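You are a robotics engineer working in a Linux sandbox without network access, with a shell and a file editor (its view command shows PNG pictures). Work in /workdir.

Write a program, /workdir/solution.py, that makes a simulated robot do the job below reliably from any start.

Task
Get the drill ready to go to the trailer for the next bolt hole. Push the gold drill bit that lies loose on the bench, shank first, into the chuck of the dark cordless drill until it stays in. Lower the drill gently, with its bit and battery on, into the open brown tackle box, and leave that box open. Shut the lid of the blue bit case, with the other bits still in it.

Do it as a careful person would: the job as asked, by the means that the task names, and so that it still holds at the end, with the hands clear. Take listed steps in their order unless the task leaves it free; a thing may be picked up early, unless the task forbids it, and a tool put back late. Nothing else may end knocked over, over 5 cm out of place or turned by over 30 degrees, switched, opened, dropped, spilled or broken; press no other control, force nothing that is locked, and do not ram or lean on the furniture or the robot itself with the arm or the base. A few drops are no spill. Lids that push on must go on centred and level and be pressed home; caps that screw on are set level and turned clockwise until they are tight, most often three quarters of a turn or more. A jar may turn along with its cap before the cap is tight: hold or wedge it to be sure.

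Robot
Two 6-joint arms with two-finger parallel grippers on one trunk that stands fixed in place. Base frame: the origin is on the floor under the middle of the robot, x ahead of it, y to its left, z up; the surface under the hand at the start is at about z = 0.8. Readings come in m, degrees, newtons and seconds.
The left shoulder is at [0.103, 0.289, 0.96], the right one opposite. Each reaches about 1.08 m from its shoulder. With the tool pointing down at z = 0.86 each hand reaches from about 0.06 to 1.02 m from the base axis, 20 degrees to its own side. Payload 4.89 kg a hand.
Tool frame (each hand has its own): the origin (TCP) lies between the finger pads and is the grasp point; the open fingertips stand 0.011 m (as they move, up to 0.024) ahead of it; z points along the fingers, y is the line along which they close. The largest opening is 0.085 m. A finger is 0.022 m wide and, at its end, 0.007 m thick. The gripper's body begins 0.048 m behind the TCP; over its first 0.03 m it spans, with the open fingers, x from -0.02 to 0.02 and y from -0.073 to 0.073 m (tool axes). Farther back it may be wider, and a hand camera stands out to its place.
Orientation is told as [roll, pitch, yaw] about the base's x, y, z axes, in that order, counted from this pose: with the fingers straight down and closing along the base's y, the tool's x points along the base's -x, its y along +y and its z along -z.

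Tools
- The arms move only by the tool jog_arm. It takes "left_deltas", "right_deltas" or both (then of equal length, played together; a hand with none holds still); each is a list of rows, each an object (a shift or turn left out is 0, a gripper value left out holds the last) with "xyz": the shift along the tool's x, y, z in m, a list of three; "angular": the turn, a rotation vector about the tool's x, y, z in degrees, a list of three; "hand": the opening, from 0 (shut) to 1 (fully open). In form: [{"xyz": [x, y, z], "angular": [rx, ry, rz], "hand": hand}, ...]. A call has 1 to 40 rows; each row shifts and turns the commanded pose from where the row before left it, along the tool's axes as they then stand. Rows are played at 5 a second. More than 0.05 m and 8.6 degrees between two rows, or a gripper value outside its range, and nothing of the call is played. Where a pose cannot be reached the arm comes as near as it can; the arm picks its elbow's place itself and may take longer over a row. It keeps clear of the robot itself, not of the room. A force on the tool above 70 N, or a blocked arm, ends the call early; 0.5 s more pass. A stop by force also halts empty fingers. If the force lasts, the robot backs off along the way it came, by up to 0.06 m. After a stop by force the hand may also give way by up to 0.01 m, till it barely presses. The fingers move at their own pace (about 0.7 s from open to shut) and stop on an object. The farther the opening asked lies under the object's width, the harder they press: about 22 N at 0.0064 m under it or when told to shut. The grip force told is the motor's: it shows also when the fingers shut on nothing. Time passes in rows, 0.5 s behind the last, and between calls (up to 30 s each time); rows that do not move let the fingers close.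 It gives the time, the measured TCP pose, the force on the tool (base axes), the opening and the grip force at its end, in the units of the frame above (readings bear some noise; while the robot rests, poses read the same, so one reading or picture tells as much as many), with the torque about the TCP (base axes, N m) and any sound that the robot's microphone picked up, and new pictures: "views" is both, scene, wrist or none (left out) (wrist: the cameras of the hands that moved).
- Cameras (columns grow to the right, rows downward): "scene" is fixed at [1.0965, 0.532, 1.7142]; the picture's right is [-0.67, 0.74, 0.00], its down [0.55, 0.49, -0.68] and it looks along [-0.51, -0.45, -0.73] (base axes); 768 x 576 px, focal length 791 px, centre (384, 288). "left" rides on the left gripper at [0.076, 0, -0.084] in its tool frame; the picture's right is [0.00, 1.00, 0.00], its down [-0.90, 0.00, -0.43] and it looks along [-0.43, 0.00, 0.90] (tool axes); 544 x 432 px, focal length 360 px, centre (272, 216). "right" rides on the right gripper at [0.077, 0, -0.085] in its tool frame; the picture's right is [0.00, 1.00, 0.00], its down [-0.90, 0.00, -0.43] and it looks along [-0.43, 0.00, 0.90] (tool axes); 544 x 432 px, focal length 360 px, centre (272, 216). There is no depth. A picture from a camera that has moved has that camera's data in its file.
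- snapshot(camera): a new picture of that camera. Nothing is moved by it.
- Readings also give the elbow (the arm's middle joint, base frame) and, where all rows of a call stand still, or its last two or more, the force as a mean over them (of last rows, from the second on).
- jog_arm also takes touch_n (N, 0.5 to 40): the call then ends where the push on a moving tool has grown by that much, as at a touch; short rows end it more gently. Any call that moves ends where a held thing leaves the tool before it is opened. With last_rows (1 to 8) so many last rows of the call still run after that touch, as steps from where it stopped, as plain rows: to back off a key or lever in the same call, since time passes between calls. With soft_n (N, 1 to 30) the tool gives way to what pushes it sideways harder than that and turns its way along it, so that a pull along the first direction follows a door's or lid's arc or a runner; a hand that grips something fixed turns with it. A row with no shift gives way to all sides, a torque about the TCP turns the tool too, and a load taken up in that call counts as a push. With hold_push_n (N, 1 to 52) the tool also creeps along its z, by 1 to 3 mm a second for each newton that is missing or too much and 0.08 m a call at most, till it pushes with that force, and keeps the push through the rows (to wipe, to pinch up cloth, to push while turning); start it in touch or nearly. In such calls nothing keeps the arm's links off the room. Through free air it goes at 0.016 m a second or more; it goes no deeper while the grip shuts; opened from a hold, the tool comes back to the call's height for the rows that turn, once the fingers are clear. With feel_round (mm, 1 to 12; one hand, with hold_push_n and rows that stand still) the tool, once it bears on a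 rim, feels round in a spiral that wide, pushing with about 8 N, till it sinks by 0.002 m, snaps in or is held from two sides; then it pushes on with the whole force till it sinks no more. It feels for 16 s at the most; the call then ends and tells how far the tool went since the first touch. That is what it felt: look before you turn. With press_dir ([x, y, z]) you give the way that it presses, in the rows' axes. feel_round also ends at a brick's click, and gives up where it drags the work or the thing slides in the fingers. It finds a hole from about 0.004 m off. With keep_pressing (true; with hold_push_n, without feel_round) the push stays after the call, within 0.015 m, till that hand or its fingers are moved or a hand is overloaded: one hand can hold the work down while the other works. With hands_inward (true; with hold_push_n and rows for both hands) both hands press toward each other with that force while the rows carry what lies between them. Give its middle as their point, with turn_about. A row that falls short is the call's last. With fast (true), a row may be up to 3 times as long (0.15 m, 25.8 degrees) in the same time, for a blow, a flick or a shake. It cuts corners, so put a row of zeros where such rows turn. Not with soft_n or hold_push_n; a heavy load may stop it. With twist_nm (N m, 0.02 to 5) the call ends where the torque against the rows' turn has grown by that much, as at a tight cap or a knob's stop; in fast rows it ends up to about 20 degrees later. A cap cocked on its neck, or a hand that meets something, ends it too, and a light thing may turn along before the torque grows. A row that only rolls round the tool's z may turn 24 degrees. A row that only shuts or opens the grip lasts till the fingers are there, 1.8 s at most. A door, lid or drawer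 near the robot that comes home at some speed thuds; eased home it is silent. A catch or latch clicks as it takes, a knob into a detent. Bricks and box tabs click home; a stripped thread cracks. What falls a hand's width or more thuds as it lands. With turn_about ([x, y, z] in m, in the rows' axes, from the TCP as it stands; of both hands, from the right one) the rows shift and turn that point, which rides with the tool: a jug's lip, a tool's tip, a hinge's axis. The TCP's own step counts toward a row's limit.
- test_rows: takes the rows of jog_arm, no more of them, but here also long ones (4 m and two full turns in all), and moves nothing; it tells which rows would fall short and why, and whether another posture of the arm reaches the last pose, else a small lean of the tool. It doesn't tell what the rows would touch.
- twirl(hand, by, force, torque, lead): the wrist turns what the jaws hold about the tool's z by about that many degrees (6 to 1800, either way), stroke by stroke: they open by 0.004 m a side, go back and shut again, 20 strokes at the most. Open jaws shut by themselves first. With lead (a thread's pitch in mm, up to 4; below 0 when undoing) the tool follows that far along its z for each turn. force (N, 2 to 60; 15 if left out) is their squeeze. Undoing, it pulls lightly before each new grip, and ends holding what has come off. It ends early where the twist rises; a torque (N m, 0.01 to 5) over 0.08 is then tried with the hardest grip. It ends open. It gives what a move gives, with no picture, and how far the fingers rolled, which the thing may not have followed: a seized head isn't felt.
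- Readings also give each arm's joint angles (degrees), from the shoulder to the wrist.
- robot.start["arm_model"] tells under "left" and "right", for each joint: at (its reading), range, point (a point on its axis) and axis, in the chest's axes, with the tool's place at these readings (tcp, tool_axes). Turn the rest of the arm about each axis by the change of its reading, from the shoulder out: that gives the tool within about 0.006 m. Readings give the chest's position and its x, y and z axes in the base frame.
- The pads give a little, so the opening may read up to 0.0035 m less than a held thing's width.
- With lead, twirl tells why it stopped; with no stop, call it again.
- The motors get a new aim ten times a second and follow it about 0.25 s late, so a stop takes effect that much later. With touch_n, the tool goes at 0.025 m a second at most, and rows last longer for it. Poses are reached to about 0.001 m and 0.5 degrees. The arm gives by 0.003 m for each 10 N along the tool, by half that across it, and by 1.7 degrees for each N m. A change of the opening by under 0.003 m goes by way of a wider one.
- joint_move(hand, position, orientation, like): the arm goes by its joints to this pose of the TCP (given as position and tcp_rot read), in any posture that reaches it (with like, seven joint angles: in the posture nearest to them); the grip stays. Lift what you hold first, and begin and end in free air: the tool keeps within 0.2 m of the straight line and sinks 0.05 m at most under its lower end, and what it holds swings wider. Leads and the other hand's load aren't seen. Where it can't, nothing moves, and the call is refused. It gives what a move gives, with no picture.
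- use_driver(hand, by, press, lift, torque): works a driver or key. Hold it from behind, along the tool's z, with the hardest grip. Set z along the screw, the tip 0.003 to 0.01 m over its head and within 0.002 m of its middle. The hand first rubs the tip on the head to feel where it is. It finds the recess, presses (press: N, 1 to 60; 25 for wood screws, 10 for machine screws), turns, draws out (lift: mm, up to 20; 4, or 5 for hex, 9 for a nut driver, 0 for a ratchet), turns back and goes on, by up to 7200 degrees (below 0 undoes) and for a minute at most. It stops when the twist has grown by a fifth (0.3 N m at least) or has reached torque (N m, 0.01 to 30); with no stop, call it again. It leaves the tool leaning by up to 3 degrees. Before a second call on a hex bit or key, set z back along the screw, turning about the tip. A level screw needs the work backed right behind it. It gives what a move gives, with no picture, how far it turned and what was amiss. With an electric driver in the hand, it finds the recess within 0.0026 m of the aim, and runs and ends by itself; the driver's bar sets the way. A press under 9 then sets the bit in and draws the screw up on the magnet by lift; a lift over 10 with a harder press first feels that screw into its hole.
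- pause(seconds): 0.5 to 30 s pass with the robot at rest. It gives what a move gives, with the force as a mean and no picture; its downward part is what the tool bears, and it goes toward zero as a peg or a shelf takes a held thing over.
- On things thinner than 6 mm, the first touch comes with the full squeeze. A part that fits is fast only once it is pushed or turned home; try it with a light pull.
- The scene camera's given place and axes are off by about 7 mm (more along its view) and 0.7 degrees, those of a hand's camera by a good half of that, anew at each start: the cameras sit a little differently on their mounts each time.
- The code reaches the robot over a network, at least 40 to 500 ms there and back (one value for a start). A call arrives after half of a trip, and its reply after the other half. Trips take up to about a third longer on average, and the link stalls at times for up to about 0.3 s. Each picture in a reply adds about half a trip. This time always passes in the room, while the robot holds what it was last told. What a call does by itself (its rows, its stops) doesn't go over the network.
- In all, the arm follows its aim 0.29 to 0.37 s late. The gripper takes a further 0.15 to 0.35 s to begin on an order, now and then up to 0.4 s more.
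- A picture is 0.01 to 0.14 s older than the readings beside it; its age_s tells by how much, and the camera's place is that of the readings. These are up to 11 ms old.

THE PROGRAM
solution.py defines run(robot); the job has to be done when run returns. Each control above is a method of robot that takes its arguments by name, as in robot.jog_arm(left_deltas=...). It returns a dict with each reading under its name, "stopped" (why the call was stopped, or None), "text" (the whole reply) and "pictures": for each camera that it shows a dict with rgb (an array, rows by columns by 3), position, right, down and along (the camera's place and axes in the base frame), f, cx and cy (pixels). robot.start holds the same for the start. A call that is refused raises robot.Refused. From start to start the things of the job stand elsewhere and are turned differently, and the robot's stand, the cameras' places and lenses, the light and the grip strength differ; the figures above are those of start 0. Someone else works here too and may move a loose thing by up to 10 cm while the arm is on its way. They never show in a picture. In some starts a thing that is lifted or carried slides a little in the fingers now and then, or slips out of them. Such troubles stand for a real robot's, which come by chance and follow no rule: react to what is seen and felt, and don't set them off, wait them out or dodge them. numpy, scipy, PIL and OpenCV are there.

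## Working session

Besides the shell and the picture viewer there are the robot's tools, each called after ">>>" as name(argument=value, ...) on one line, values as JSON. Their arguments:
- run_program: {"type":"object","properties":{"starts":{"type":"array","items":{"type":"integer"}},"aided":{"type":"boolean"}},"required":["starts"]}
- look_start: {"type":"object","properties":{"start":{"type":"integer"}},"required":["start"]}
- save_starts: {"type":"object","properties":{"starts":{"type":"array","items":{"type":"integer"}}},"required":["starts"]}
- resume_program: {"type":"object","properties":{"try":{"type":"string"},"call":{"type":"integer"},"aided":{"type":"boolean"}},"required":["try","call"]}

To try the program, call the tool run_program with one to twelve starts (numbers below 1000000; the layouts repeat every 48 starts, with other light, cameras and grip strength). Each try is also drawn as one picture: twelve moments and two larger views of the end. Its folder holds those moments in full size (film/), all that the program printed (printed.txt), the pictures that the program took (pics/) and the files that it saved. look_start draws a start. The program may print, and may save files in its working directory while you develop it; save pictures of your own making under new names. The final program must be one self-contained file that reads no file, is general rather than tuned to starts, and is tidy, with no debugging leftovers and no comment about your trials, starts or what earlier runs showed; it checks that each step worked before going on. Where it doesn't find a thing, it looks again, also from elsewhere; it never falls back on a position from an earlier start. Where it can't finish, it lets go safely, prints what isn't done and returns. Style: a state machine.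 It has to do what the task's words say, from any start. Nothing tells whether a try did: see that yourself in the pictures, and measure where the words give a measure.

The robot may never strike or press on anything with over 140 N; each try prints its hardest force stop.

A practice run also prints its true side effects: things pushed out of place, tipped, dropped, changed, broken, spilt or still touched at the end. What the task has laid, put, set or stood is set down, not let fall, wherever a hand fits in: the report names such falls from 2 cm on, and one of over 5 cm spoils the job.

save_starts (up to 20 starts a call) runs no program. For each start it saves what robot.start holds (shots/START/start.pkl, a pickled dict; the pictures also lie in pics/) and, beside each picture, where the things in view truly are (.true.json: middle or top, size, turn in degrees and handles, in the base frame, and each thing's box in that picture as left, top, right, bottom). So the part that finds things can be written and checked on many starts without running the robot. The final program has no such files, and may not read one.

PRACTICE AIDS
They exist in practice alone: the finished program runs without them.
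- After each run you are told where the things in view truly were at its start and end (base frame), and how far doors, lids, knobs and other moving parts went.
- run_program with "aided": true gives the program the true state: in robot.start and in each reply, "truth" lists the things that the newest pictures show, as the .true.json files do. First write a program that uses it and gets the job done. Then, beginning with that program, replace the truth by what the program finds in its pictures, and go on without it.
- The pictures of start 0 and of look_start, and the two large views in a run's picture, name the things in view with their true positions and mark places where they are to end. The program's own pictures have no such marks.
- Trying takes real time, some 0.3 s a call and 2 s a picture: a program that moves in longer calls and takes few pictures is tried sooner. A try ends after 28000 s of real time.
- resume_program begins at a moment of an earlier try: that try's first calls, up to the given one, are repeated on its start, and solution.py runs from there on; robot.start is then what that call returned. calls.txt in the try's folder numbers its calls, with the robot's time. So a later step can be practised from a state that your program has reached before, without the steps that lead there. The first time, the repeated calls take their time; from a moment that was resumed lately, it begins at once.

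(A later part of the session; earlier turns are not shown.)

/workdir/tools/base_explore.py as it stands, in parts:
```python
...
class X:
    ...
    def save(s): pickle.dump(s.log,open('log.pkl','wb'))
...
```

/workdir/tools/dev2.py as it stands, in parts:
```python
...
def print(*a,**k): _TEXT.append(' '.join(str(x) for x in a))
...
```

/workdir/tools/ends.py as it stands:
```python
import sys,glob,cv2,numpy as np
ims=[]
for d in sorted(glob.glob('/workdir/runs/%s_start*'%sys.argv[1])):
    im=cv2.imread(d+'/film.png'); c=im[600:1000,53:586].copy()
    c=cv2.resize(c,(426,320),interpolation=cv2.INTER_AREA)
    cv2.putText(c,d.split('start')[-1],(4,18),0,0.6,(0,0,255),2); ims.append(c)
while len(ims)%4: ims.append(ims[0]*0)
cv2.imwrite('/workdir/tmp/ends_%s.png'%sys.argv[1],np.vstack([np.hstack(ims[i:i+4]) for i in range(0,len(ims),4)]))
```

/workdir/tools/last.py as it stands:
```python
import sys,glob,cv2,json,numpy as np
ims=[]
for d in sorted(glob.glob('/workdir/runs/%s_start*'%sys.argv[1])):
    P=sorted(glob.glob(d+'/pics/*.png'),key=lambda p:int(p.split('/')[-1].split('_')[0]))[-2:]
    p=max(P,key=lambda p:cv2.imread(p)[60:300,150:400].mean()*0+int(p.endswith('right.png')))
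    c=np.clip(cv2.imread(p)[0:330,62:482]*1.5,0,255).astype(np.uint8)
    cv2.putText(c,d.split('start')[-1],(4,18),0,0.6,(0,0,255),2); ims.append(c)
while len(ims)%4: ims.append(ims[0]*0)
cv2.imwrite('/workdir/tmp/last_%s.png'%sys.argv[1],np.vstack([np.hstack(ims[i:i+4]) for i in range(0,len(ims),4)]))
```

>>> run_program(starts=[694565,449964,945520,373022,733603,876434,813236,157314,470624,791616,339147,763918])

```text
start 694565: the program ran to its end; ended at 683 s after 340 calls; force stops 0; side effects: none; picture: runs/079_start694565/film.png
truly, at the start (base frame, m): drill chuck middle [0.541, 0.116, 0.948], turned to -0.0 degrees (shut 0.0, open 360.0); black cordless drill middle [0.522, 0.088, 0.86], turned -33.0 degrees; blue bit case lid middle [0.702, 0.316, 0.888], turned to 112.0 degrees (shut 0.0, open 112.0); tackle box lid middle [0.629, -0.195, 1.136], turned to 98.0 degrees (shut 0.0, open 98.0); drill clutch ring middle [0.548, 0.126, 0.913], turned to 0.0 degrees (shut 0.0, open 120.0); drill speed switch middle [0.573, 0.164, 0.891], slid to 0.0 (shut 0.0, open 0.01); drill trigger middle [0.523, 0.089, 0.886], slid to -0.0 (shut 0.0, open 0.008); drill direction switch middle [0.54, 0.106, 0.873], slid to 0.005 (shut -0.005, open 0.005); drill battery middle [0.453, -0.018, 0.864], turned -33.0 degrees; large drill bit middle [0.447, -0.068, 0.805], turned -134.0 degrees; thickest drill bit middle [0.736, 0.203, 0.809], turned -135.0 degrees; thick drill bit middle [0.759, 0.219, 0.808], turned -135.0 degrees; blue bit case middle [0.776, 0.243, 0.811], turned -135.0 degrees; medium drill bit middle [0.785, 0.233, 0.807], turned -135.0 degrees
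truly, at the end (base frame, m): drill chuck middle [0.799, -0.184, 0.952], turned to 0.1 degrees (shut 0.0, open 360.0); black cordless drill middle [0.799, -0.218, 0.864], turned -1.0 degrees; tackle box top [0.763, -0.241, 0.804], turned 161.0 degrees; blue bit case lid middle [0.78, 0.238, 0.826], turned to -0.0 degrees (shut 0.0, open 112.0)
truly, parts that move: drill chuck turns from 0 (shut) to 360 (open) degrees: -0 at the start, -0 to 0.1 on the way, 0.1 at the end; blue bit case lid turns from 0 (shut) to 112 (open) degrees: 112 at the start, -0 to 112 on the way, -0 at the end; tackle box lid turns from 0 (shut) to 98 (open) degrees: 98 at the start, 98 to 98 on the way, 98 at the end; drill clutch ring turns from 0 (shut) to 120 (open) degrees: 0 at the start, 0 to 0 on the way, 0 at the end; drill speed switch slides from 0 (shut) to 10 (open) mm: 0 at the start, 0 to 0 on the way, 0 at the end; drill trigger slides from 0 (shut) to 8 (open) mm: -0 at the start, -0 to -0 on the way, -0 at the end; drill direction switch slides from -5 (shut) to 5 (open) mm: 5 at the start, 5 to 5 on the way, 5 at the end; blue bit case latch slides from 0 (shut) to 22 (open) mm: 0 at the start, 0 to 0 on the way, 0 at the end
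The job is done.

start 449964: the program ran to its end; ended at 774 s after 378 calls; force stops 0; side effects: none; picture: runs/079_start449964/film.png
truly, at the start (base frame, m): drill chuck middle [0.679, -0.028, 0.948], turned to -0.0 degrees (shut 0.0, open 360.0); black cordless drill middle [0.65, -0.011, 0.86], turned -119.0 degrees; tackle box top [0.901, -0.215, 0.804], turned 126.0 degrees; blue bit case lid middle [0.737, 0.352, 0.888], turned to 112.0 degrees (shut 0.0, open 112.0); tackle box lid middle [0.818, -0.1, 1.136], turned to 98.0 degrees (shut 0.0, open 98.0); drill clutch ring middle [0.69, -0.033, 0.913], turned to 0.0 degrees (shut 0.0, open 120.0); drill trigger middle [0.65, -0.011, 0.886], slid to -0.0 (shut 0.0, open 0.008); drill battery middle [0.539, 0.051, 0.864], turned -119.0 degrees; drill direction switch middle [0.668, -0.027, 0.873], slid to 0.005 (shut -0.005, open 0.005); large drill bit middle [0.505, -0.01, 0.805], turned -135.0 degrees
truly, at the end (base frame, m): drill chuck middle [0.92, -0.143, 0.952], turned to -0.0 degrees (shut 0.0, open 360.0); black cordless drill middle [0.91, -0.176, 0.864], turned -17.0 degrees; blue bit case lid middle [0.815, 0.274, 0.826], turned to -0.0 degrees (shut 0.0, open 112.0)
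truly, parts that move: drill chuck turns from 0 (shut) to 360 (open) degrees: -0 at the start, -0.5 to -0 on the way, -0 at the end; blue bit case lid turns from 0 (shut) to 112 (open) degrees: 112 at the start, -0 to 112 on the way, -0 at the end; tackle box lid turns from 0 (shut) to 98 (open) degrees: 98 at the start, 98 to 98 on the way, 98 at the end; drill clutch ring turns from 0 (shut) to 120 (open) degrees: 0 at the start, 0 to 0 on the way, 0 at the end; drill trigger slides from 0 (shut) to 8 (open) mm: -0 at the start, -0 to -0 on the way, -0 at the end; drill direction switch slides from -5 (shut) to 5 (open) mm: 5 at the start, 5 to 5 on the way, 5 at the end; blue bit case latch slides from 0 (shut) to 22 (open) mm: 0 at the start, 0 to 0 on the way, 0 at the end; drill speed switch slides from 0 (shut) to 10 (open) mm: 0 at the start, 0 to 0 on the way, 0 at the end
The job is done.

start 945520: the program ran to its end; ended at 722 s after 339 calls; force stops 0; side effects: none; picture: runs/079_start945520/film.png
truly, at the start (base frame, m): drill chuck middle [0.667, 0.02, 0.948], turned to -0.0 degrees (shut 0.0, open 360.0); black cordless drill middle [0.636, 0.005, 0.86], turned -65.0 degrees; tackle box top [0.883, -0.307, 0.804], turned 17.0 degrees; blue bit case lid middle [0.737, 0.281, 0.888], turned to 112.0 degrees (shut 0.0, open 112.0); drill battery middle [0.522, -0.049, 0.864], turned -65.0 degrees; drill trigger middle [0.637, 0.005, 0.886], slid to -0.0 (shut 0.0, open 0.008); drill clutch ring middle [0.678, 0.025, 0.913], turned to 0.0 degrees (shut 0.0, open 120.0); large drill bit middle [0.505, -0.081, 0.805], turned -135.0 degrees; drill direction switch middle [0.66, 0.011, 0.873], slid to 0.005 (shut -0.005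, open 0.005)
truly, at the end (base frame, m): drill chuck middle [0.945, -0.345, 0.952], turned to -0.5 degrees (shut 0.0, open 360.0); black cordless drill middle [0.917, -0.325, 0.864], turned -126.0 degrees; tackle box top [0.883, -0.307, 0.804], turned 17.0 degrees; blue bit case lid middle [0.815, 0.203, 0.826], turned to -0.0 degrees (shut 0.0, open 112.0)
truly, parts that move: drill chuck turns from 0 (shut) to 360 (open) degrees: -0 at the start, -0.5 to 0.4 on the way, -0.5 at the end; blue bit case lid turns from 0 (shut) to 112 (open) degrees: 112 at the start, -0 to 112 on the way, -0 at the end; drill trigger slides from 0 (shut) to 8 (open) mm: -0 at the start, -0 to -0 on the way, -0 at the end; drill clutch ring turns from 0 (shut) to 120 (open) degrees: 0 at the start, 0 to 0 on the way, 0 at the end; drill direction switch slides from -5 (shut) to 5 (open) mm: 5 at the start, 5 to 5 on the way, 5 at the end; tackle box lid turns from 0 (shut) to 98 (open) degrees: 98 at the start, 98 to 98 on the way, 98 at the end; blue bit case latch slides from 0 (shut) to 22 (open) mm: 0 at the start, 0 to 0 on the way, -0 at the end; drill speed switch slides from 0 (shut) to 10 (open) mm: 0 at the start, 0 to 0 on the way, 0 at the end
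The job is done.

start 373022: the program ran to its end; ended at 742 s after 343 calls; force stops 0; side effects: none; picture: runs/079_start373022/film.png
truly, at the start (base frame, m): drill chuck middle [0.597, -0.045, 0.948], turned to -0.0 degrees (shut 0.0, open 360.0); black cordless drill middle [0.629, -0.058, 0.86], turned 67.0 degrees; blue bit case lid middle [0.737, 0.281, 0.888], turned to 112.0 degrees (shut 0.0, open 112.0); drill clutch ring middle [0.586, -0.04, 0.913], turned to 0.0 degrees (shut 0.0, open 120.0); drill speed switch middle [0.544, -0.022, 0.891], slid to 0.0 (shut 0.0, open 0.01); drill trigger middle [0.628, -0.058, 0.886], slid to -0.0 (shut 0.0, open 0.008); drill direction switch middle [0.608, -0.044, 0.873], slid to 0.005 (shut -0.005, open 0.005); large drill bit middle [0.505, -0.081, 0.805], turned -135.0 degrees; drill battery middle [0.745, -0.108, 0.864], turned 67.0 degrees; thickest drill bit middle [0.771, 0.168, 0.809], turned -135.0 degrees; thick drill bit middle [0.795, 0.184, 0.808], turned -135.0 degrees; blue bit case middle [0.811, 0.207, 0.811], turned -135.0 degrees; medium drill bit middle [0.82, 0.198, 0.807], turned -135.0 degrees; thin drill bit middle [0.843, 0.215, 0.806], turned -135.0 degrees; thinnest drill bit middle [0.866, 0.232, 0.806], turned -135.0 degrees; blue bit case latch middle [0.845, 0.12, 0.818], slid to 0.0 (shut 0.0, open 0.022)
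truly, at the end (base frame, m): drill chuck middle [0.991, -0.201, 0.952], turned to -0.3 degrees (shut 0.0, open 360.0); black cordless drill middle [0.958, -0.21, 0.864], turned -75.0 degrees; blue bit case lid middle [0.815, 0.203, 0.826], turned to -0.0 degrees (shut 0.0, open 112.0)
truly, parts that move: drill chuck turns from 0 (shut) to 360 (open) degrees: -0 at the start, -0.3 to -0 on the way, -0.3 at the end; blue bit case lid turns from 0 (shut) to 112 (open) degrees: 112 at the start, -0 to 112 on the way, -0 at the end; drill clutch ring turns from 0 (shut) to 120 (open) degrees: 0 at the start, 0 to 0 on the way, 0 at the end; drill speed switch slides from 0 (shut) to 10 (open) mm: 0 at the start, 0 to 0 on the way, 0 at the end; drill trigger slides from 0 (shut) to 8 (open) mm: -0 at the start, -0 to -0 on the way, -0 at the end; drill direction switch slides from -5 (shut) to 5 (open) mm: 5 at the start, 5 to 5 on the way, 5 at the end; blue bit case latch slides from 0 (shut) to 22 (open) mm: 0 at the start, 0 to 0 on the way, 0 at the end; tackle box lid turns from 0 (shut) to 98 (open) degrees: 95.4 at the start, 95.4 to 95.5 on the way, 95.5 at the end
The job is done.

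start 733603: the program ran to its end; ended at 715 s after 331 calls; force stops 0; side effects: none; picture: runs/079_start733603/film.png
truly, at the start (base frame, m): drill chuck middle [0.548, 0.106, 0.948], turned to -0.0 degrees (shut 0.0, open 360.0); black cordless drill middle [0.58, 0.118, 0.86], turned 109.0 degrees; blue bit case lid middle [0.703, 0.317, 0.888], turned to 112.0 degrees (shut 0.0, open 112.0); tackle box lid middle [0.718, -0.203, 1.136], turned to 98.0 degrees (shut 0.0, open 98.0); drill clutch ring middle [0.537, 0.102, 0.913], turned to 0.0 degrees (shut 0.0, open 120.0); drill trigger middle [0.58, 0.117, 0.886], slid to -0.0 (shut 0.0, open 0.008); drill speed switch middle [0.494, 0.088, 0.891], slid to 0.0 (shut 0.0, open 0.01); drill direction switch middle [0.556, 0.114, 0.873], slid to 0.005 (shut -0.005, open 0.005); drill battery middle [0.7, 0.159, 0.864], turned 109.0 degrees; large drill bit middle [0.47, -0.045, 0.805], turned -135.0 degrees
truly, at the end (base frame, m): drill chuck middle [0.833, -0.245, 0.952], turned to 0.0 degrees (shut 0.0, open 360.0); black cordless drill middle [0.825, -0.278, 0.864], turned -15.0 degrees; blue bit case lid middle [0.781, 0.239, 0.826], turned to -0.0 degrees (shut 0.0, open 112.0)
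truly, parts that move: drill chuck turns from 0 (shut) to 360 (open) degrees: -0 at the start, -0.2 to 0.1 on the way, 0 at the end; blue bit case lid turns from 0 (shut) to 112 (open) degrees: 112 at the start, -0 to 112 on the way, -0 at the end; tackle box lid turns from 0 (shut) to 98 (open) degrees: 98 at the start, 98 to 98 on the way, 98 at the end; drill clutch ring turns from 0 (shut) to 120 (open) degrees: 0 at the start, 0 to 0 on the way, 0 at the end; drill trigger slides from 0 (shut) to 8 (open) mm: -0 at the start, -0 to -0 on the way, -0 at the end; drill speed switch slides from 0 (shut) to 10 (open) mm: 0 at the start, 0 to 0 on the way, 0 at the end; drill direction switch slides from -5 (shut) to 5 (open) mm: 5 at the start, 5 to 5 on the way, 5 at the end; blue bit case latch slides from 0 (shut) to 22 (open) mm: 0 at the start, 0 to 0 on the way, 0 at the end
The job is done.

start 876434: the program ran to its end; ended at 726 s after 361 calls; force stops 0; side effects: none; picture: runs/079_start876434/film.png
truly, at the start (base frame, m): drill chuck middle [0.611, 0.008, 0.948], turned to -0.0 degrees (shut 0.0, open 360.0); black cordless drill middle [0.643, 0.02, 0.86], turned 111.0 degrees; tackle box top [0.825, -0.238, 0.804], turned -41.0 degrees; blue bit case lid middle [0.702, 0.316, 0.888], turned to 112.0 degrees (shut 0.0, open 112.0); tackle box lid middle [0.932, -0.332, 1.136], turned to 98.0 degrees (shut 0.0, open 98.0); brown tackle box middle [0.828, -0.241, 0.895], turned -41.0 degrees; thickest drill bit middle [0.736, 0.203, 0.809], turned -135.0 degrees; thick drill bit middle [0.759, 0.219, 0.808], turned -135.0 degrees; drill clutch ring middle [0.6, 0.004, 0.913], turned to 0.0 degrees (shut 0.0, open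 120.0); blue bit case middle [0.776, 0.243, 0.811], turned -135.0 degrees; medium drill bit middle [0.785, 0.233, 0.807], turned -135.0 degrees; thin drill bit middle [0.807, 0.251, 0.806], turned -135.0 degrees; thinnest drill bit middle [0.83, 0.267, 0.806], turned -135.0 degrees; drill trigger middle [0.642, 0.02, 0.886], slid to -0.0 (shut 0.0, open 0.008); blue bit case latch middle [0.809, 0.155, 0.818], slid to 0.0 (shut 0.0, open 0.022); drill direction switch middle [0.618, 0.016, 0.873], slid to 0.005 (shut -0.005, open 0.005)
truly, at the end (base frame, m): drill chuck middle [0.895, -0.225, 0.952], turned to 0.6 degrees (shut 0.0, open 360.0); black cordless drill middle [0.861, -0.233, 0.864], turned -77.0 degrees; tackle box top [0.825, -0.238, 0.804], turned -41.0 degrees; blue bit case lid middle [0.78, 0.238, 0.826], turned to -0.0 degrees (shut 0.0, open 112.0)
truly, parts that move: drill chuck turns from 0 (shut) to 360 (open) degrees: -0 at the start, -0 to 0.6 on the way, 0.6 at the end; blue bit case lid turns from 0 (shut) to 112 (open) degrees: 112 at the start, -0 to 112 on the way, -0 at the end; tackle box lid turns from 0 (shut) to 98 (open) degrees: 98 at the start, 98 to 98 on the way, 98 at the end; drill clutch ring turns from 0 (shut) to 120 (open) degrees: 0 at the start, 0 to 0 on the way, 0 at the end; drill trigger slides from 0 (shut) to 8 (open) mm: -0 at the start, -0 to -0 on the way, -0 at the end; blue bit case latch slides from 0 (shut) to 22 (open) mm: 0 at the start, 0 to 0 on the way, 0 at the end; drill direction switch slides from -5 (shut) to 5 (open) mm: 5 at the start, 5 to 5 on the way, 5 at the end; drill speed switch slides from 0 (shut) to 10 (open) mm: 0 at the start, 0 to 0 on the way, 0 at the end
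The job is done.

start 813236: the program ran to its end; ended at 777 s after 378 calls; force stops 0; side effects: none; picture: runs/079_start813236/film.png
truly, at the start (base frame, m): drill chuck middle [0.397, 0.14, 0.948], turned to -0.0 degrees (shut 0.0, open 360.0); black cordless drill middle [0.427, 0.125, 0.86], turned 62.0 degrees; tackle box top [0.656, -0.132, 0.804], turned 43.0 degrees; blue bit case lid middle [0.667, 0.352, 0.888], turned to 112.0 degrees (shut 0.0, open 112.0); tackle box lid middle [0.76, -0.034, 1.136], turned to 98.0 degrees (shut 0.0, open 98.0); brown tackle box middle [0.659, -0.129, 0.895], turned 43.0 degrees
truly, at the end (base frame, m): drill chuck middle [0.73, -0.141, 0.952], turned to 0.1 degrees (shut 0.0, open 360.0); black cordless drill middle [0.696, -0.135, 0.864], turned -101.0 degrees; blue bit case lid middle [0.745, 0.274, 0.826], turned to -0.0 degrees (shut 0.0, open 112.0)
truly, parts that move: drill chuck turns from 0 (shut) to 360 (open) degrees: -0 at the start, -0 to 0.1 on the way, 0.1 at the end; blue bit case lid turns from 0 (shut) to 112 (open) degrees: 112 at the start, -0 to 112 on the way, -0 at the end; tackle box lid turns from 0 (shut) to 98 (open) degrees: 98 at the start, 98 to 98 on the way, 98 at the end; drill trigger slides from 0 (shut) to 8 (open) mm: -0 at the start, -0 to -0 on the way, -0 at the end; drill clutch ring turns from 0 (shut) to 120 (open) degrees: 0 at the start, 0 to 0 on the way, 0 at the end; drill direction switch slides from -5 (shut) to 5 (open) mm: 5 at the start, 5 to 5 on the way, 5 at the end; drill speed switch slides from 0 (shut) to 10 (open) mm: 0 at the start, 0 to 0 on the way, 0 at the end; blue bit case latch slides from 0 (shut) to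 22 (open) mm: 0 at the start, 0 to 0 on the way, 0 at the end
Setback: stopped in row 10 (right hand): the held thing left the tool; the commanded pose is now the measured one
Setback: stopped in row 9 (right hand): the held thing left the tool; the commanded pose is now the measured one
The job is done.

start 157314: the program ran to its end; ended at 753 s after 347 calls; force stops 0; side effects: none; picture: runs/079_start157314/film.png
truly, at the start (base frame, m): drill chuck middle [0.514, 0.125, 0.948], turned to -0.0 degrees (shut 0.0, open 360.0); black cordless drill middle [0.519, 0.091, 0.86], turned 9.0 degrees; blue bit case lid middle [0.737, 0.281, 0.888], turned to 112.0 degrees (shut 0.0, open 112.0); tackle box lid middle [0.735, -0.143, 1.136], turned to 98.0 degrees (shut 0.0, open 98.0); drill battery middle [0.538, -0.034, 0.864], turned 9.0 degrees; drill trigger middle [0.519, 0.092, 0.886], slid to -0.0 (shut 0.0, open 0.008); drill clutch ring middle [0.513, 0.137, 0.913], turned to 0.0 degrees (shut 0.0, open 120.0); large drill bit middle [0.505, -0.081, 0.805], turned -135.0 degrees; drill direction switch middle [0.521, 0.116, 0.873], slid to 0.005 (shut -0.005, open 0.005); drill speed switch middle [0.506, 0.182, 0.891], slid to 0.0 (shut 0.0, open 0.01); brown tackle box middle [0.797, -0.267, 0.895], turned 116.0 degrees
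truly, at the end (base frame, m): drill chuck middle [0.829, -0.202, 0.952], turned to 0.2 degrees (shut 0.0, open 360.0); black cordless drill middle [0.814, -0.232, 0.864], turned -27.0 degrees; blue bit case lid middle [0.815, 0.203, 0.826], turned to -0.0 degrees (shut 0.0, open 112.0)
truly, parts that move: drill chuck turns from 0 (shut) to 360 (open) degrees: -0 at the start, -0.2 to 0.2 on the way, 0.2 at the end; blue bit case lid turns from 0 (shut) to 112 (open) degrees: 112 at the start, -0 to 112 on the way, -0 at the end; tackle box lid turns from 0 (shut) to 98 (open) degrees: 98 at the start, 98 to 98 on the way, 98 at the end; drill trigger slides from 0 (shut) to 8 (open) mm: -0 at the start, -0 to -0 on the way, -0 at the end; drill clutch ring turns from 0 (shut) to 120 (open) degrees: 0 at the start, 0 to 0 on the way, 0 at the end; drill direction switch slides from -5 (shut) to 5 (open) mm: 5 at the start, 5 to 5 on the way, 5 at the end; drill speed switch slides from 0 (shut) to 10 (open) mm: 0 at the start, 0 to 0 on the way, 0 at the end; blue bit case latch slides from 0 (shut) to 22 (open) mm: 0 at the start, 0 to 0 on the way, 0 at the end
The job is done.

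start 470624: the program ran to its end; ended at 666 s after 325 calls; force stops 0; side effects: none; picture: runs/079_start470624/film.png
truly, at the start (base frame, m): drill chuck middle [0.52, 0.082, 0.948], turned to -0.0 degrees (shut 0.0, open 360.0); black cordless drill middle [0.539, 0.11, 0.86], turned 145.0 degrees; blue bit case lid middle [0.667, 0.352, 0.888], turned to 112.0 degrees (shut 0.0, open 112.0); tackle box lid middle [0.559, -0.227, 1.136], turned to 98.0 degrees (shut 0.0, open 98.0); drill battery middle [0.612, 0.214, 0.864], turned 145.0 degrees; drill trigger middle [0.539, 0.109, 0.886], slid to -0.0 (shut 0.0, open 0.008); drill clutch ring middle [0.513, 0.072, 0.913], turned to 0.0 degrees (shut 0.0, open 120.0); drill direction switch middle [0.521, 0.093, 0.873], slid to 0.005 (shut -0.005, open 0.005); thickest drill bit middle [0.701, 0.238, 0.809], turned -135.0 degrees; thick drill bit middle [0.724, 0.255, 0.808], turned -135.0 degrees; blue bit case middle [0.74, 0.278, 0.811], turned -135.0 degrees; medium drill bit middle [0.75, 0.269, 0.807], turned -135.0 degrees; drill speed switch middle [0.487, 0.035, 0.891], slid to 0.0 (shut 0.0, open 0.01); thin drill bit middle [0.772, 0.286, 0.806], turned -135.0 degrees; brown tackle box middle [0.659, -0.131, 0.895], turned -136.0 degrees; thinnest drill bit middle [0.795, 0.302, 0.806], turned -135.0 degrees
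truly, at the end (base frame, m): drill chuck middle [0.668, -0.205, 0.952], turned to 0.2 degrees (shut 0.0, open 360.0); black cordless drill middle [0.663, -0.171, 0.864], turned -172.0 degrees; blue bit case lid middle [0.745, 0.274, 0.826], turned to -0.0 degrees (shut 0.0, open 112.0); tackle box lid middle [0.559, -0.227, 1.136], turned to 98.0 degrees (shut 0.0, open 98.0)
truly, parts that move: drill chuck turns from 0 (shut) to 360 (open) degrees: -0 at the start, -0 to 0.3 on the way, 0.2 at the end; blue bit case lid turns from 0 (shut) to 112 (open) degrees: 112 at the start, -0 to 112 on the way, -0 at the end; tackle box lid turns from 0 (shut) to 98 (open) degrees: 98 at the start, 98 to 98 on the way, 98 at the end; drill trigger slides from 0 (shut) to 8 (open) mm: -0 at the start, -0 to -0 on the way, -0 at the end; drill clutch ring turns from 0 (shut) to 120 (open) degrees: 0 at the start, 0 to 0 on the way, 0 at the end; drill direction switch slides from -5 (shut) to 5 (open) mm: 5 at the start, 5 to 5 on the way, 5 at the end; drill speed switch slides from 0 (shut) to 10 (open) mm: 0 at the start, 0 to 0 on the way, 0 at the end; blue bit case latch slides from 0 (shut) to 22 (open) mm: 0 at the start, 0 to 0 on the way, 0 at the end
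The job is done.

start 791616: the program ran to its end; ended at 637 s after 279 calls; force stops 0; side effects: none; picture: runs/079_start791616/film.png
truly, at the start (base frame, m): drill chuck middle [0.479, 0.128, 0.948], turned to -0.0 degrees (shut 0.0, open 360.0); black cordless drill middle [0.455, 0.104, 0.86], turned -45.0 degrees; tackle box top [0.815, -0.298, 0.804], turned 10.0 degrees; blue bit case lid middle [0.702, 0.316, 0.888], turned to 112.0 degrees (shut 0.0, open 112.0); drill battery middle [0.365, 0.015, 0.864], turned -45.0 degrees; drill clutch ring middle [0.488, 0.137, 0.913], turned to 0.0 degrees (shut 0.0, open 120.0); drill trigger middle [0.455, 0.105, 0.886], slid to -0.0 (shut 0.0, open 0.008); drill speed switch middle [0.52, 0.168, 0.891], slid to 0.0 (shut 0.0, open 0.01); drill direction switch middle [0.476, 0.118, 0.873], slid to 0.005 (shut -0.005, open 0.005); large drill bit middle [0.47, -0.045, 0.805], turned -135.0 degrees
truly, at the end (base frame, m): drill chuck middle [0.873, -0.346, 0.952], turned to 0.6 degrees (shut 0.0, open 360.0); black cordless drill middle [0.848, -0.322, 0.864], turned -134.0 degrees; tackle box top [0.815, -0.298, 0.804], turned 10.0 degrees; blue bit case lid middle [0.78, 0.238, 0.826], turned to -0.0 degrees (shut 0.0, open 112.0)
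truly, parts that move: drill chuck turns from 0 (shut) to 360 (open) degrees: -0 at the start, -0 to 0.6 on the way, 0.6 at the end; blue bit case lid turns from 0 (shut) to 112 (open) degrees: 112 at the start, -0 to 112 on the way, -0 at the end; drill clutch ring turns from 0 (shut) to 120 (open) degrees: 0 at the start, 0 to 0 on the way, 0 at the end; drill trigger slides from 0 (shut) to 8 (open) mm: -0 at the start, -0 to -0 on the way, -0 at the end; drill speed switch slides from 0 (shut) to 10 (open) mm: 0 at the start, 0 to 0 on the way, 0 at the end; drill direction switch slides from -5 (shut) to 5 (open) mm: 5 at the start, 5 to 5 on the way, 5 at the end; tackle box lid turns from 0 (shut) to 98 (open) degrees: 98 at the start, 98 to 98 on the way, 98 at the end; blue bit case latch slides from 0 (shut) to 22 (open) mm: 0 at the start, 0 to 0 on the way, 0 at the end
The job is done.

start 339147: the program ran to its end; ended at 715 s after 339 calls; force stops 0; side effects: none; picture: runs/079_start339147/film.png
truly, at the start (base frame, m): drill chuck middle [0.529, 0.133, 0.948], turned to -0.0 degrees (shut 0.0, open 360.0); black cordless drill middle [0.553, 0.157, 0.86], turned 136.0 degrees; tackle box top [0.776, -0.133, 0.804], turned 139.0 degrees; blue bit case lid middle [0.702, 0.387, 0.888], turned to 112.0 degrees (shut 0.0, open 112.0); tackle box lid middle [0.669, -0.04, 1.136], turned to 98.0 degrees (shut 0.0, open 98.0); drill battery middle [0.64, 0.249, 0.864], turned 136.0 degrees; drill trigger middle [0.552, 0.157, 0.886], slid to -0.0 (shut 0.0, open 0.008); drill clutch ring middle [0.521, 0.124, 0.913], turned to 0.0 degrees (shut 0.0, open 120.0); drill direction switch middle [0.532, 0.143, 0.873],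 slid to 0.005 (shut -0.005, open 0.005); brown tackle box middle [0.773, -0.13, 0.895], turned 139.0 degrees; thickest drill bit middle [0.736, 0.274, 0.809], turned -135.0 degrees; thick drill bit middle [0.759, 0.29, 0.808], turned -135.0 degrees; blue bit case middle [0.776, 0.313, 0.811], turned -135.0 degrees; medium drill bit middle [0.785, 0.304, 0.807], turned -135.0 degrees
truly, at the end (base frame, m): drill chuck middle [0.78, -0.057, 0.952], turned to -0.2 degrees (shut 0.0, open 360.0); black cordless drill middle [0.777, -0.091, 0.864], turned -5.0 degrees; tackle box top [0.776, -0.133, 0.804], turned 139.0 degrees; blue bit case lid middle [0.78, 0.309, 0.826], turned to -0.0 degrees (shut 0.0, open 112.0)
truly, parts that move: drill chuck turns from 0 (shut) to 360 (open) degrees: -0 at the start, -0.2 to -0 on the way, -0.2 at the end; blue bit case lid turns from 0 (shut) to 112 (open) degrees: 112 at the start, -0 to 112 on the way, -0 at the end; tackle box lid turns from 0 (shut) to 98 (open) degrees: 98 at the start, 98 to 98 on the way, 98 at the end; drill trigger slides from 0 (shut) to 8 (open) mm: -0 at the start, -0 to -0 on the way, -0 at the end; drill clutch ring turns from 0 (shut) to 120 (open) degrees: 0 at the start, 0 to 0 on the way, 0 at the end; drill direction switch slides from -5 (shut) to 5 (open) mm: 5 at the start, 5 to 5 on the way, 5 at the end; drill speed switch slides from 0 (shut) to 10 (open) mm: 0 at the start, 0 to 0 on the way, 0 at the end; blue bit case latch slides from 0 (shut) to 22 (open) mm: 0 at the start, 0 to 0 on the way, 0 at the end
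The job is done.

start 763918: the program ran to its end; ended at 629 s after 266 calls; force stops 0; side effects: none; picture: runs/079_start763918/film.png
truly, at the start (base frame, m): drill chuck middle [0.595, 0.159, 0.948], turned to -0.0 degrees (shut 0.0, open 360.0); black cordless drill middle [0.597, 0.125, 0.86], turned 4.0 degrees; tackle box top [0.7, -0.19, 0.804], turned 29.0 degrees; blue bit case lid middle [0.702, 0.316, 0.888], turned to 112.0 degrees (shut 0.0, open 112.0); drill clutch ring middle [0.594, 0.171, 0.913], turned to 0.0 degrees (shut 0.0, open 120.0); drill speed switch middle [0.591, 0.216, 0.891], slid to 0.0 (shut 0.0, open 0.01); tackle box lid middle [0.824, -0.121, 1.136], turned to 98.0 degrees (shut 0.0, open 98.0); drill battery middle [0.606, -0.001, 0.864], turned 4.0 degrees; drill trigger middle [0.597, 0.126, 0.886], slid to -0.0 (shut 0.0, open 0.008); drill direction switch middle [0.6, 0.15, 0.873], slid to 0.005 (shut -0.005, open 0.005); brown tackle box middle [0.704, -0.188, 0.895], turned 29.0 degrees; large drill bit middle [0.47, -0.045, 0.805], turned -135.0 degrees; thickest drill bit middle [0.736, 0.203, 0.809], turned -135.0 degrees; thick drill bit middle [0.759, 0.219, 0.808], turned -135.0 degrees; blue bit case middle [0.776, 0.243, 0.811], turned -135.0 degrees; medium drill bit middle [0.785, 0.233, 0.807], turned -135.0 degrees
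truly, at the end (base frame, m): drill chuck middle [0.77, -0.217, 0.952], turned to -0.0 degrees (shut 0.0, open 360.0); black cordless drill middle [0.739, -0.203, 0.864], turned -115.0 degrees; blue bit case lid middle [0.78, 0.238, 0.826], turned to -0.0 degrees (shut 0.0, open 112.0)
truly, parts that move: drill chuck turns from 0 (shut) to 360 (open) degrees: -0 at the start, -0.1 to -0 on the way, -0 at the end; blue bit case lid turns from 0 (shut) to 112 (open) degrees: 112 at the start, -0 to 112 on the way, -0 at the end; drill clutch ring turns from 0 (shut) to 120 (open) degrees: 0 at the start, 0 to 0 on the way, 0 at the end; drill speed switch slides from 0 (shut) to 10 (open) mm: 0 at the start, 0 to 0 on the way, 0 at the end; tackle box lid turns from 0 (shut) to 98 (open) degrees: 98 at the start, 98 to 98 on the way, 98 at the end; drill trigger slides from 0 (shut) to 8 (open) mm: -0 at the start, -0 to -0 on the way, -0 at the end; drill direction switch slides from -5 (shut) to 5 (open) mm: 5 at the start, 5 to 5 on the way, 5 at the end; blue bit case latch slides from 0 (shut) to 22 (open) mm: 0 at the start, 0 to 0 on the way, 0 at the end
The job is done.
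```

```bash
cd /workdir && python tools/last.py 079 && python tools/ends.py 079; python - <<'E'
from PIL import Image, ImageDraw
import glob
W=Image.new('RGB',(384*5,384*4))
for r,d in enumerate(('078_start342854','079_start813236')):
    fs=sorted(glob.glob(f'runs/{d}/film/*.png'))[:10]
    for i,f in enumerate(fs):
        im=Image.open(f).convert('RGB'); w,h=im.size
        c=im.crop((int(w*.5-h*.3),int(h*.3),int(w*.5+h*.3),int(h*.9))).resize((384,384),Image.LANCZOS)
        ImageDraw.Draw(c).text((4,4),d[9:]+' '+f.split('/')[-1],fill='red')
        W.paste(c,((i%5)*384,(2*r+i//5)*384))
W.save('tmp/slips079.png')
ds=[d for b in ('076','077','078','079') for d in glob.glob(f'runs/{b}_start*')]
print(len(ds), len({int(d.split('start')[1])%48 for d in ds}))
import collections
for d in sorted(ds):
    t=open(d+'/printed.txt').read()
    if t.strip()!='The job is done.': print(d, t.count('left the tool'), t.count('Setback'), t.strip().splitlines()[-1])
E
md5sum solution.py runs/07[6-9]_*/solution.py | cut -c1-32 | sort | uniq -c
```

```text
48 48
runs/076_start237914 1 1 The job is done.
runs/076_start561341 2 2 The job is done.
runs/076_start768124 1 1 The job is done.
runs/078_start342854 3 3 The job is done.
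runs/078_start693401 6 6 The job is done.
runs/079_start813236 2 2 The job is done.
     49 a9de4a534075657efacd15b12eaa91f1
```

View /workdir/tmp/last_079.png

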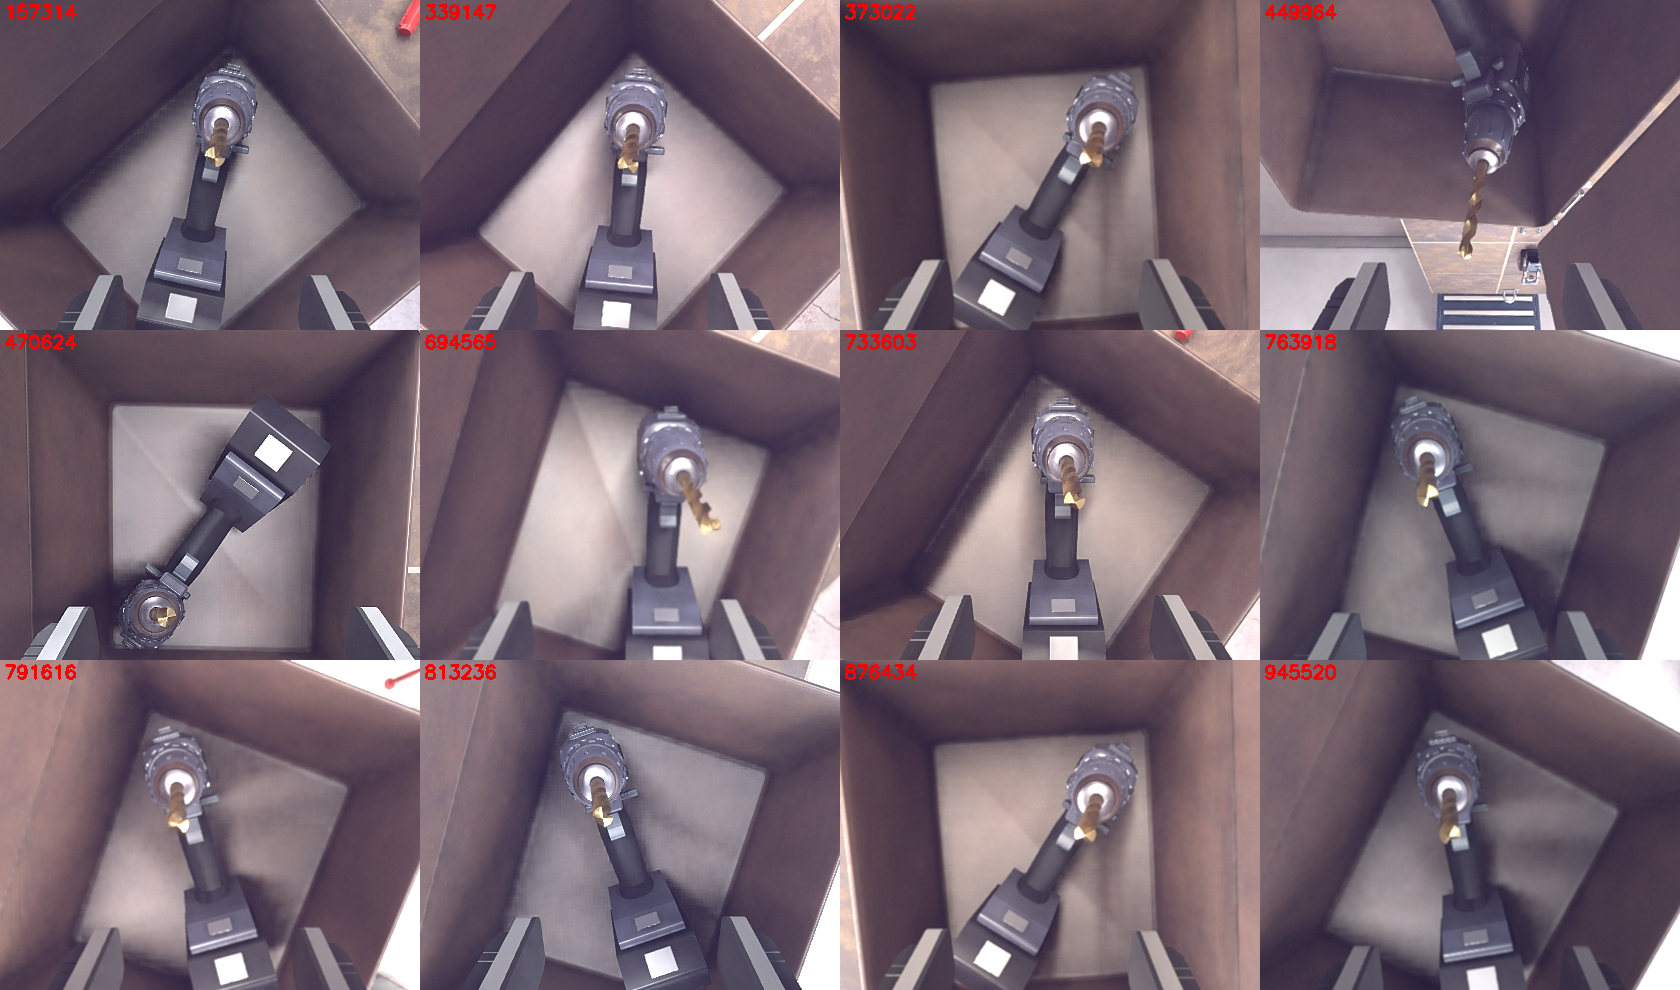

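View /workdir/tmp/ends_079.png

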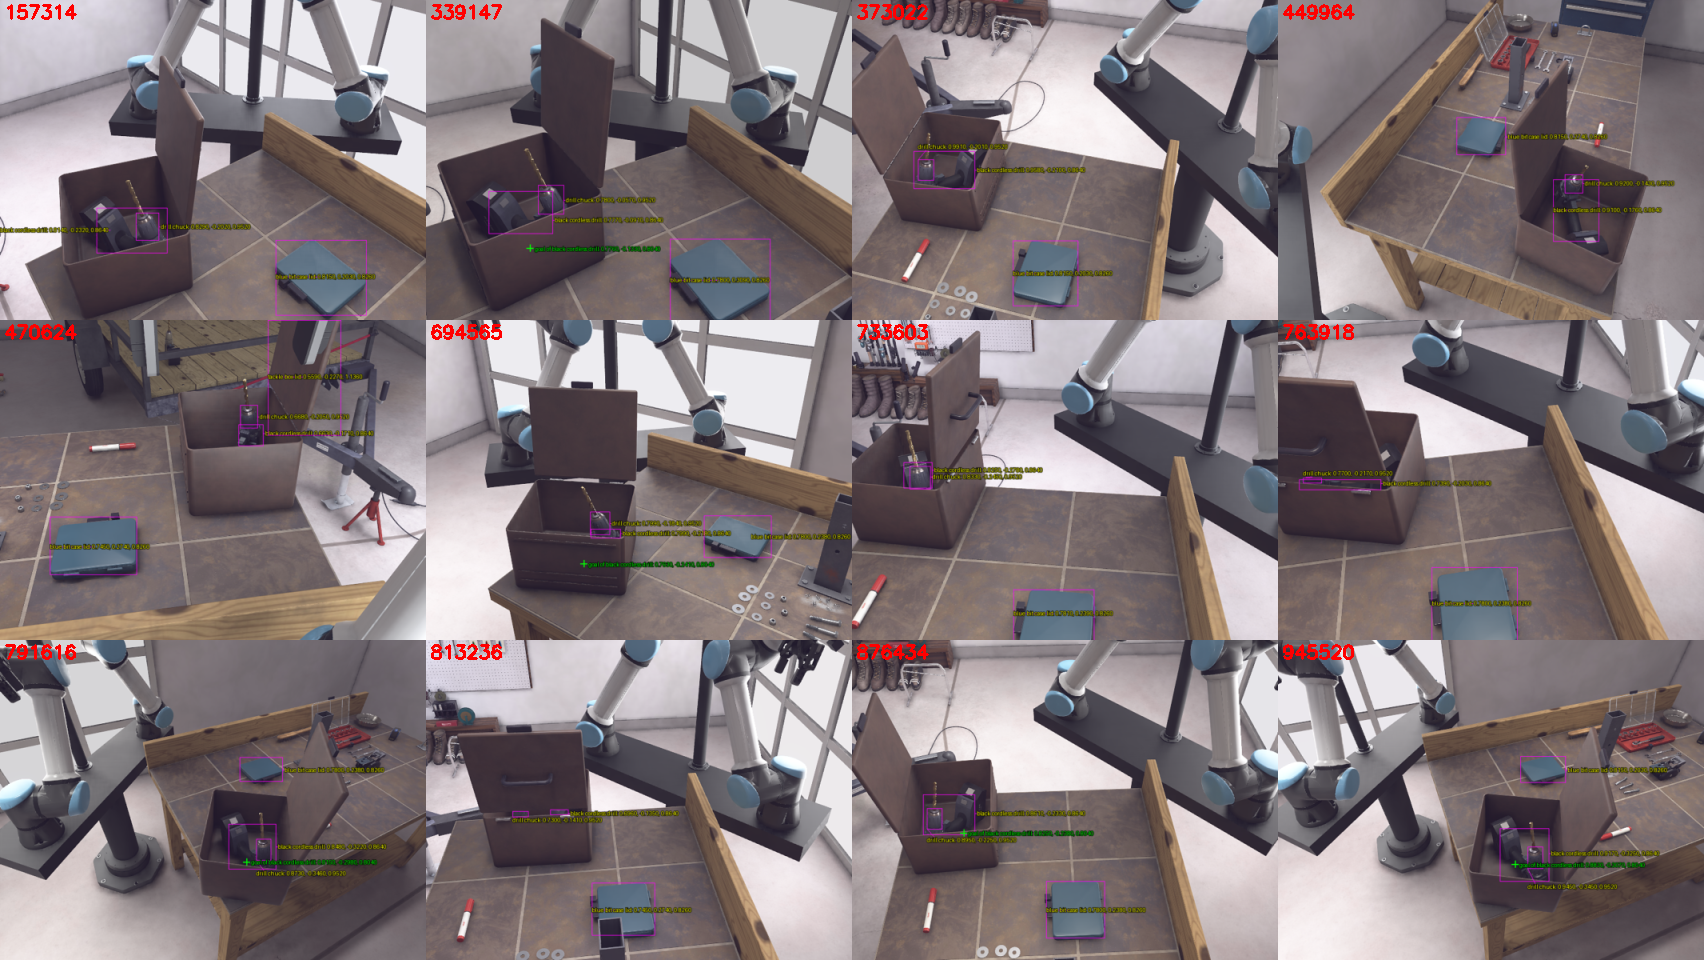

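View /workdir/tmp/slips079.png

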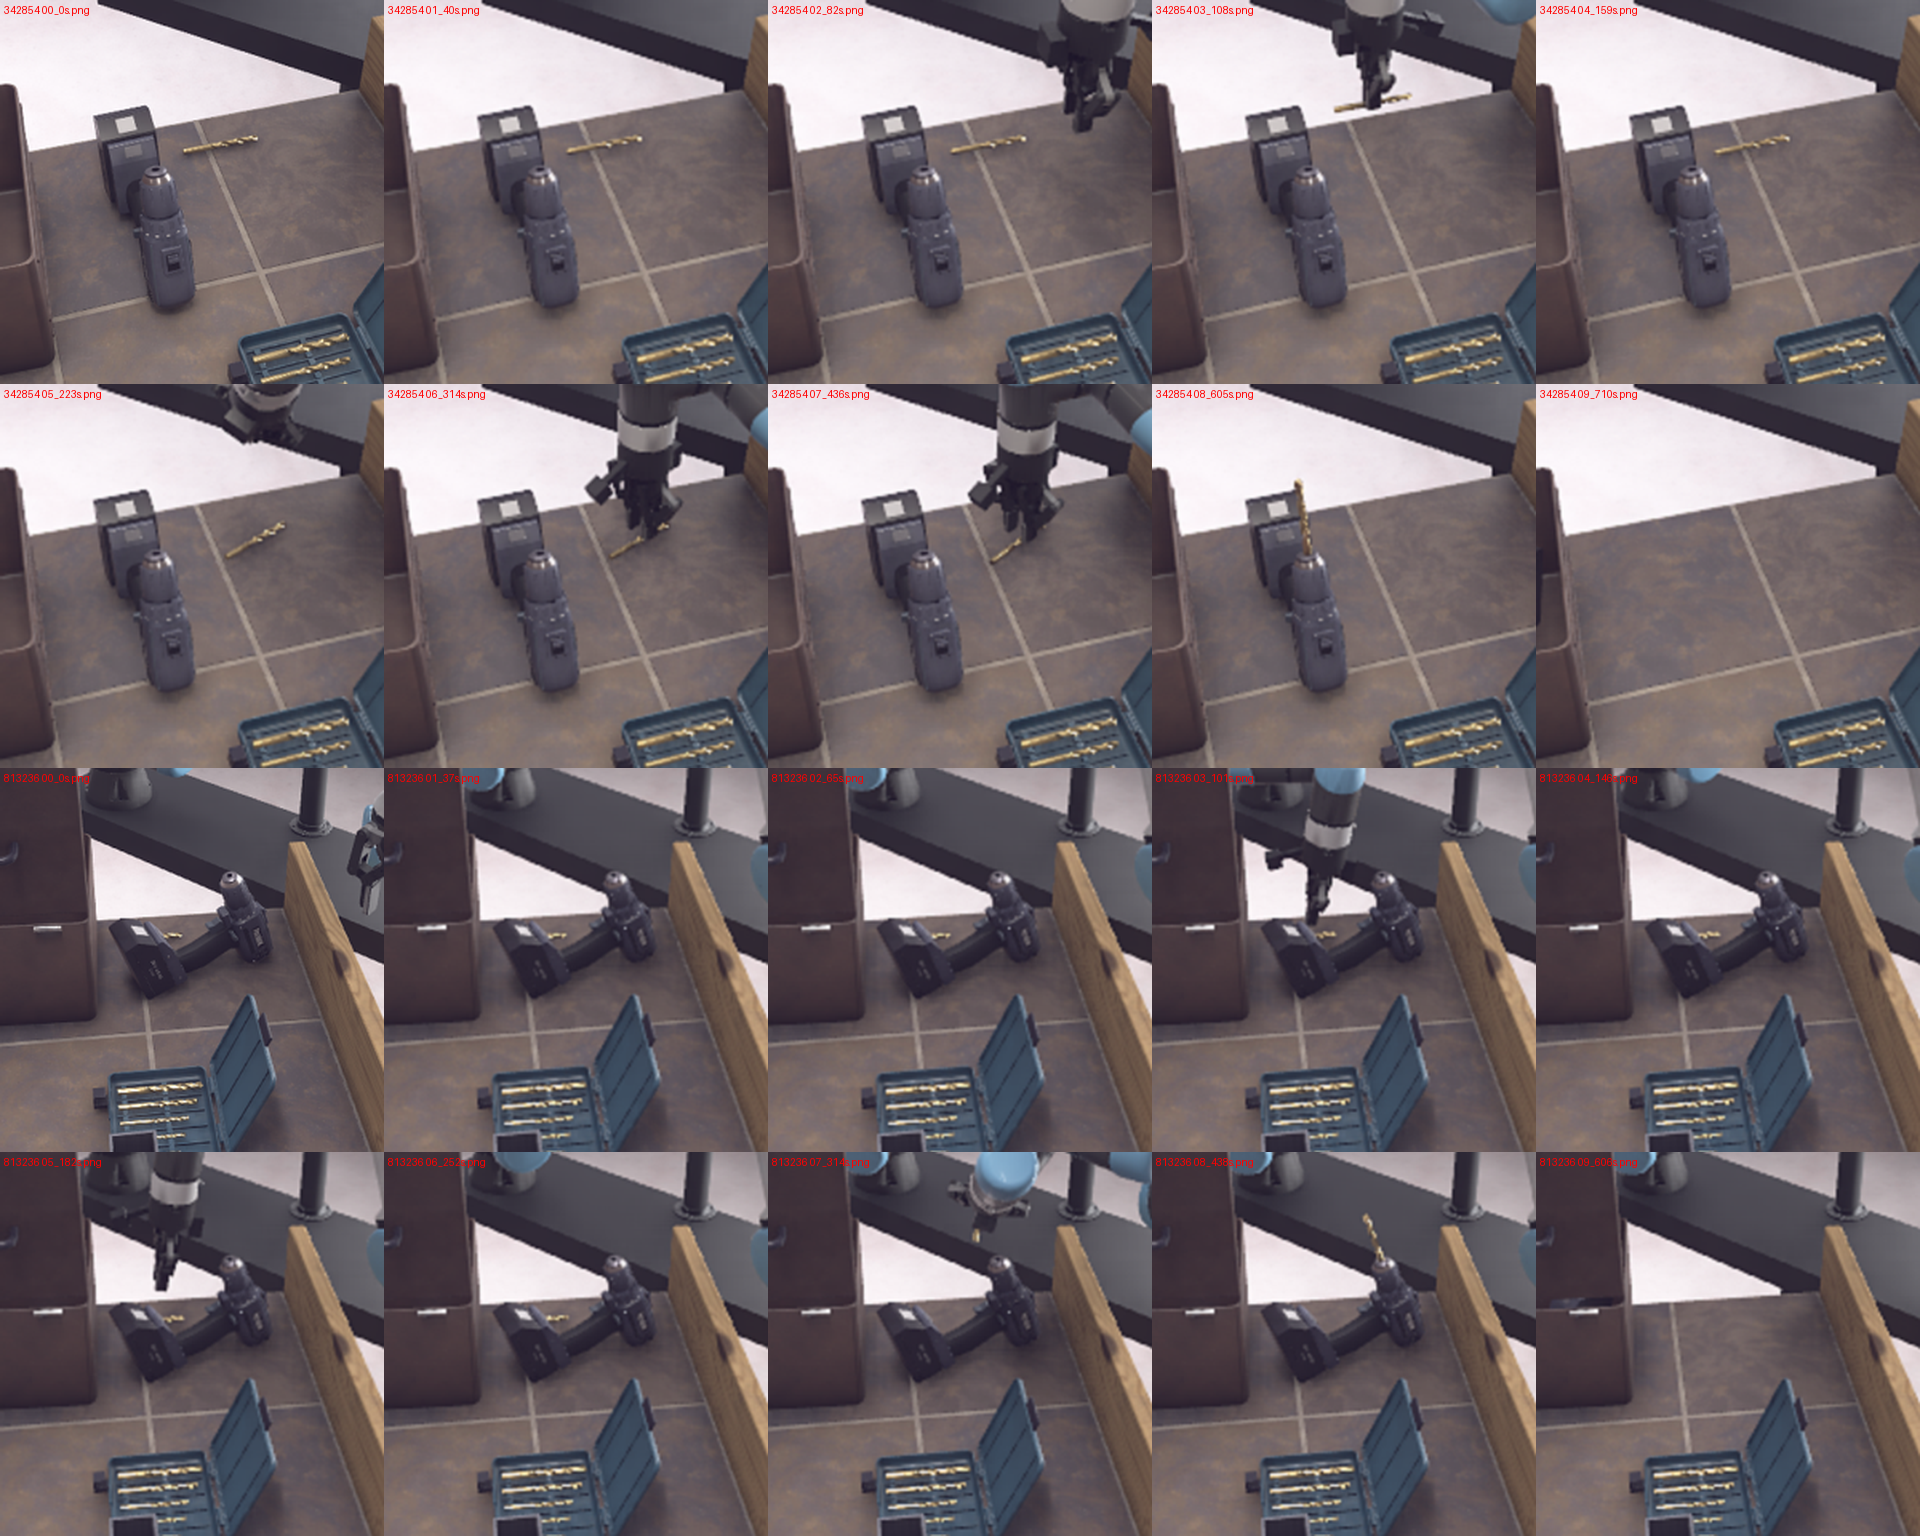

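```bash
cd /workdir && md5sum solution.py && grep -n "^import\|^from" solution.py; echo "-- file/truth/debug:"; grep -n -i "open(\|truth\|pickle\|imread\|imwrite\|np.load\|\.save\|debug\|TODO\|time.sleep" solution.py; echo "-- prints:"; grep -n "print(" solution.py; echo "-- trial words:"; grep -n -i "trial\|earlier run\|start [0-9]\|layout\|practice" solution.py; awk 'length>120' solution.py | wc -l; python -m pyflakes solution.py 2>&1 | head; sed -n 1,25p solution.py
```

```text
a9de4a534075657efacd15b12eaa91f1  solution.py
16:import functools
17:import itertools
18:from dataclasses import dataclass, replace
20:import cv2
21:import numpy as np
22:from scipy.ndimage import binary_dilation, map_coordinates
23:from scipy.optimize import least_squares
24:from scipy.spatial import ConvexHull
25:from scipy.spatial.transform import Rotation
-- file/truth/debug:
-- prints:
1822:                print(f"Setback: {trouble}")
2183:        print("Not done: " + "; ".join(undone) + "." if undone else "The job is done.")
-- trial words:
1025:        def offsets(trial):
1026:            points = np.vstack(hulls_of(trial))
0
python3.13: No module named pyflakes
"""Gets the cordless drill ready: pushes the loose bit into its chuck, lowers the drill into the open
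tackle box and shuts the bit case.

All things are found in the hand cameras' pictures, by fitting their shapes to colours and edges.
The job itself is the state machine `Job` at the end of this file:

    survey, decide --> pick_bit, present_bit, insert_bit, press_bit, (press_tip,) try_bit --> survey
                   --> take_drill, carry_drill, set_drill_down --> survey
                   --> shut_case --> survey
                   --> finish

The drill's three states also serve to move it on the bench where its chuck, its handle or the bit
cannot be got at. A state whose check fails raises `Setback`, which leads through `recover` to a new survey.
"""

import functools
import itertools
from dataclasses import dataclass, replace

import cv2
import numpy as np
from scipy.ndimage import binary_dilation, map_coordinates
from scipy.optimize import least_squares
from scipy.spatial import ConvexHull
from scipy.spatial.transform import Rotation
```

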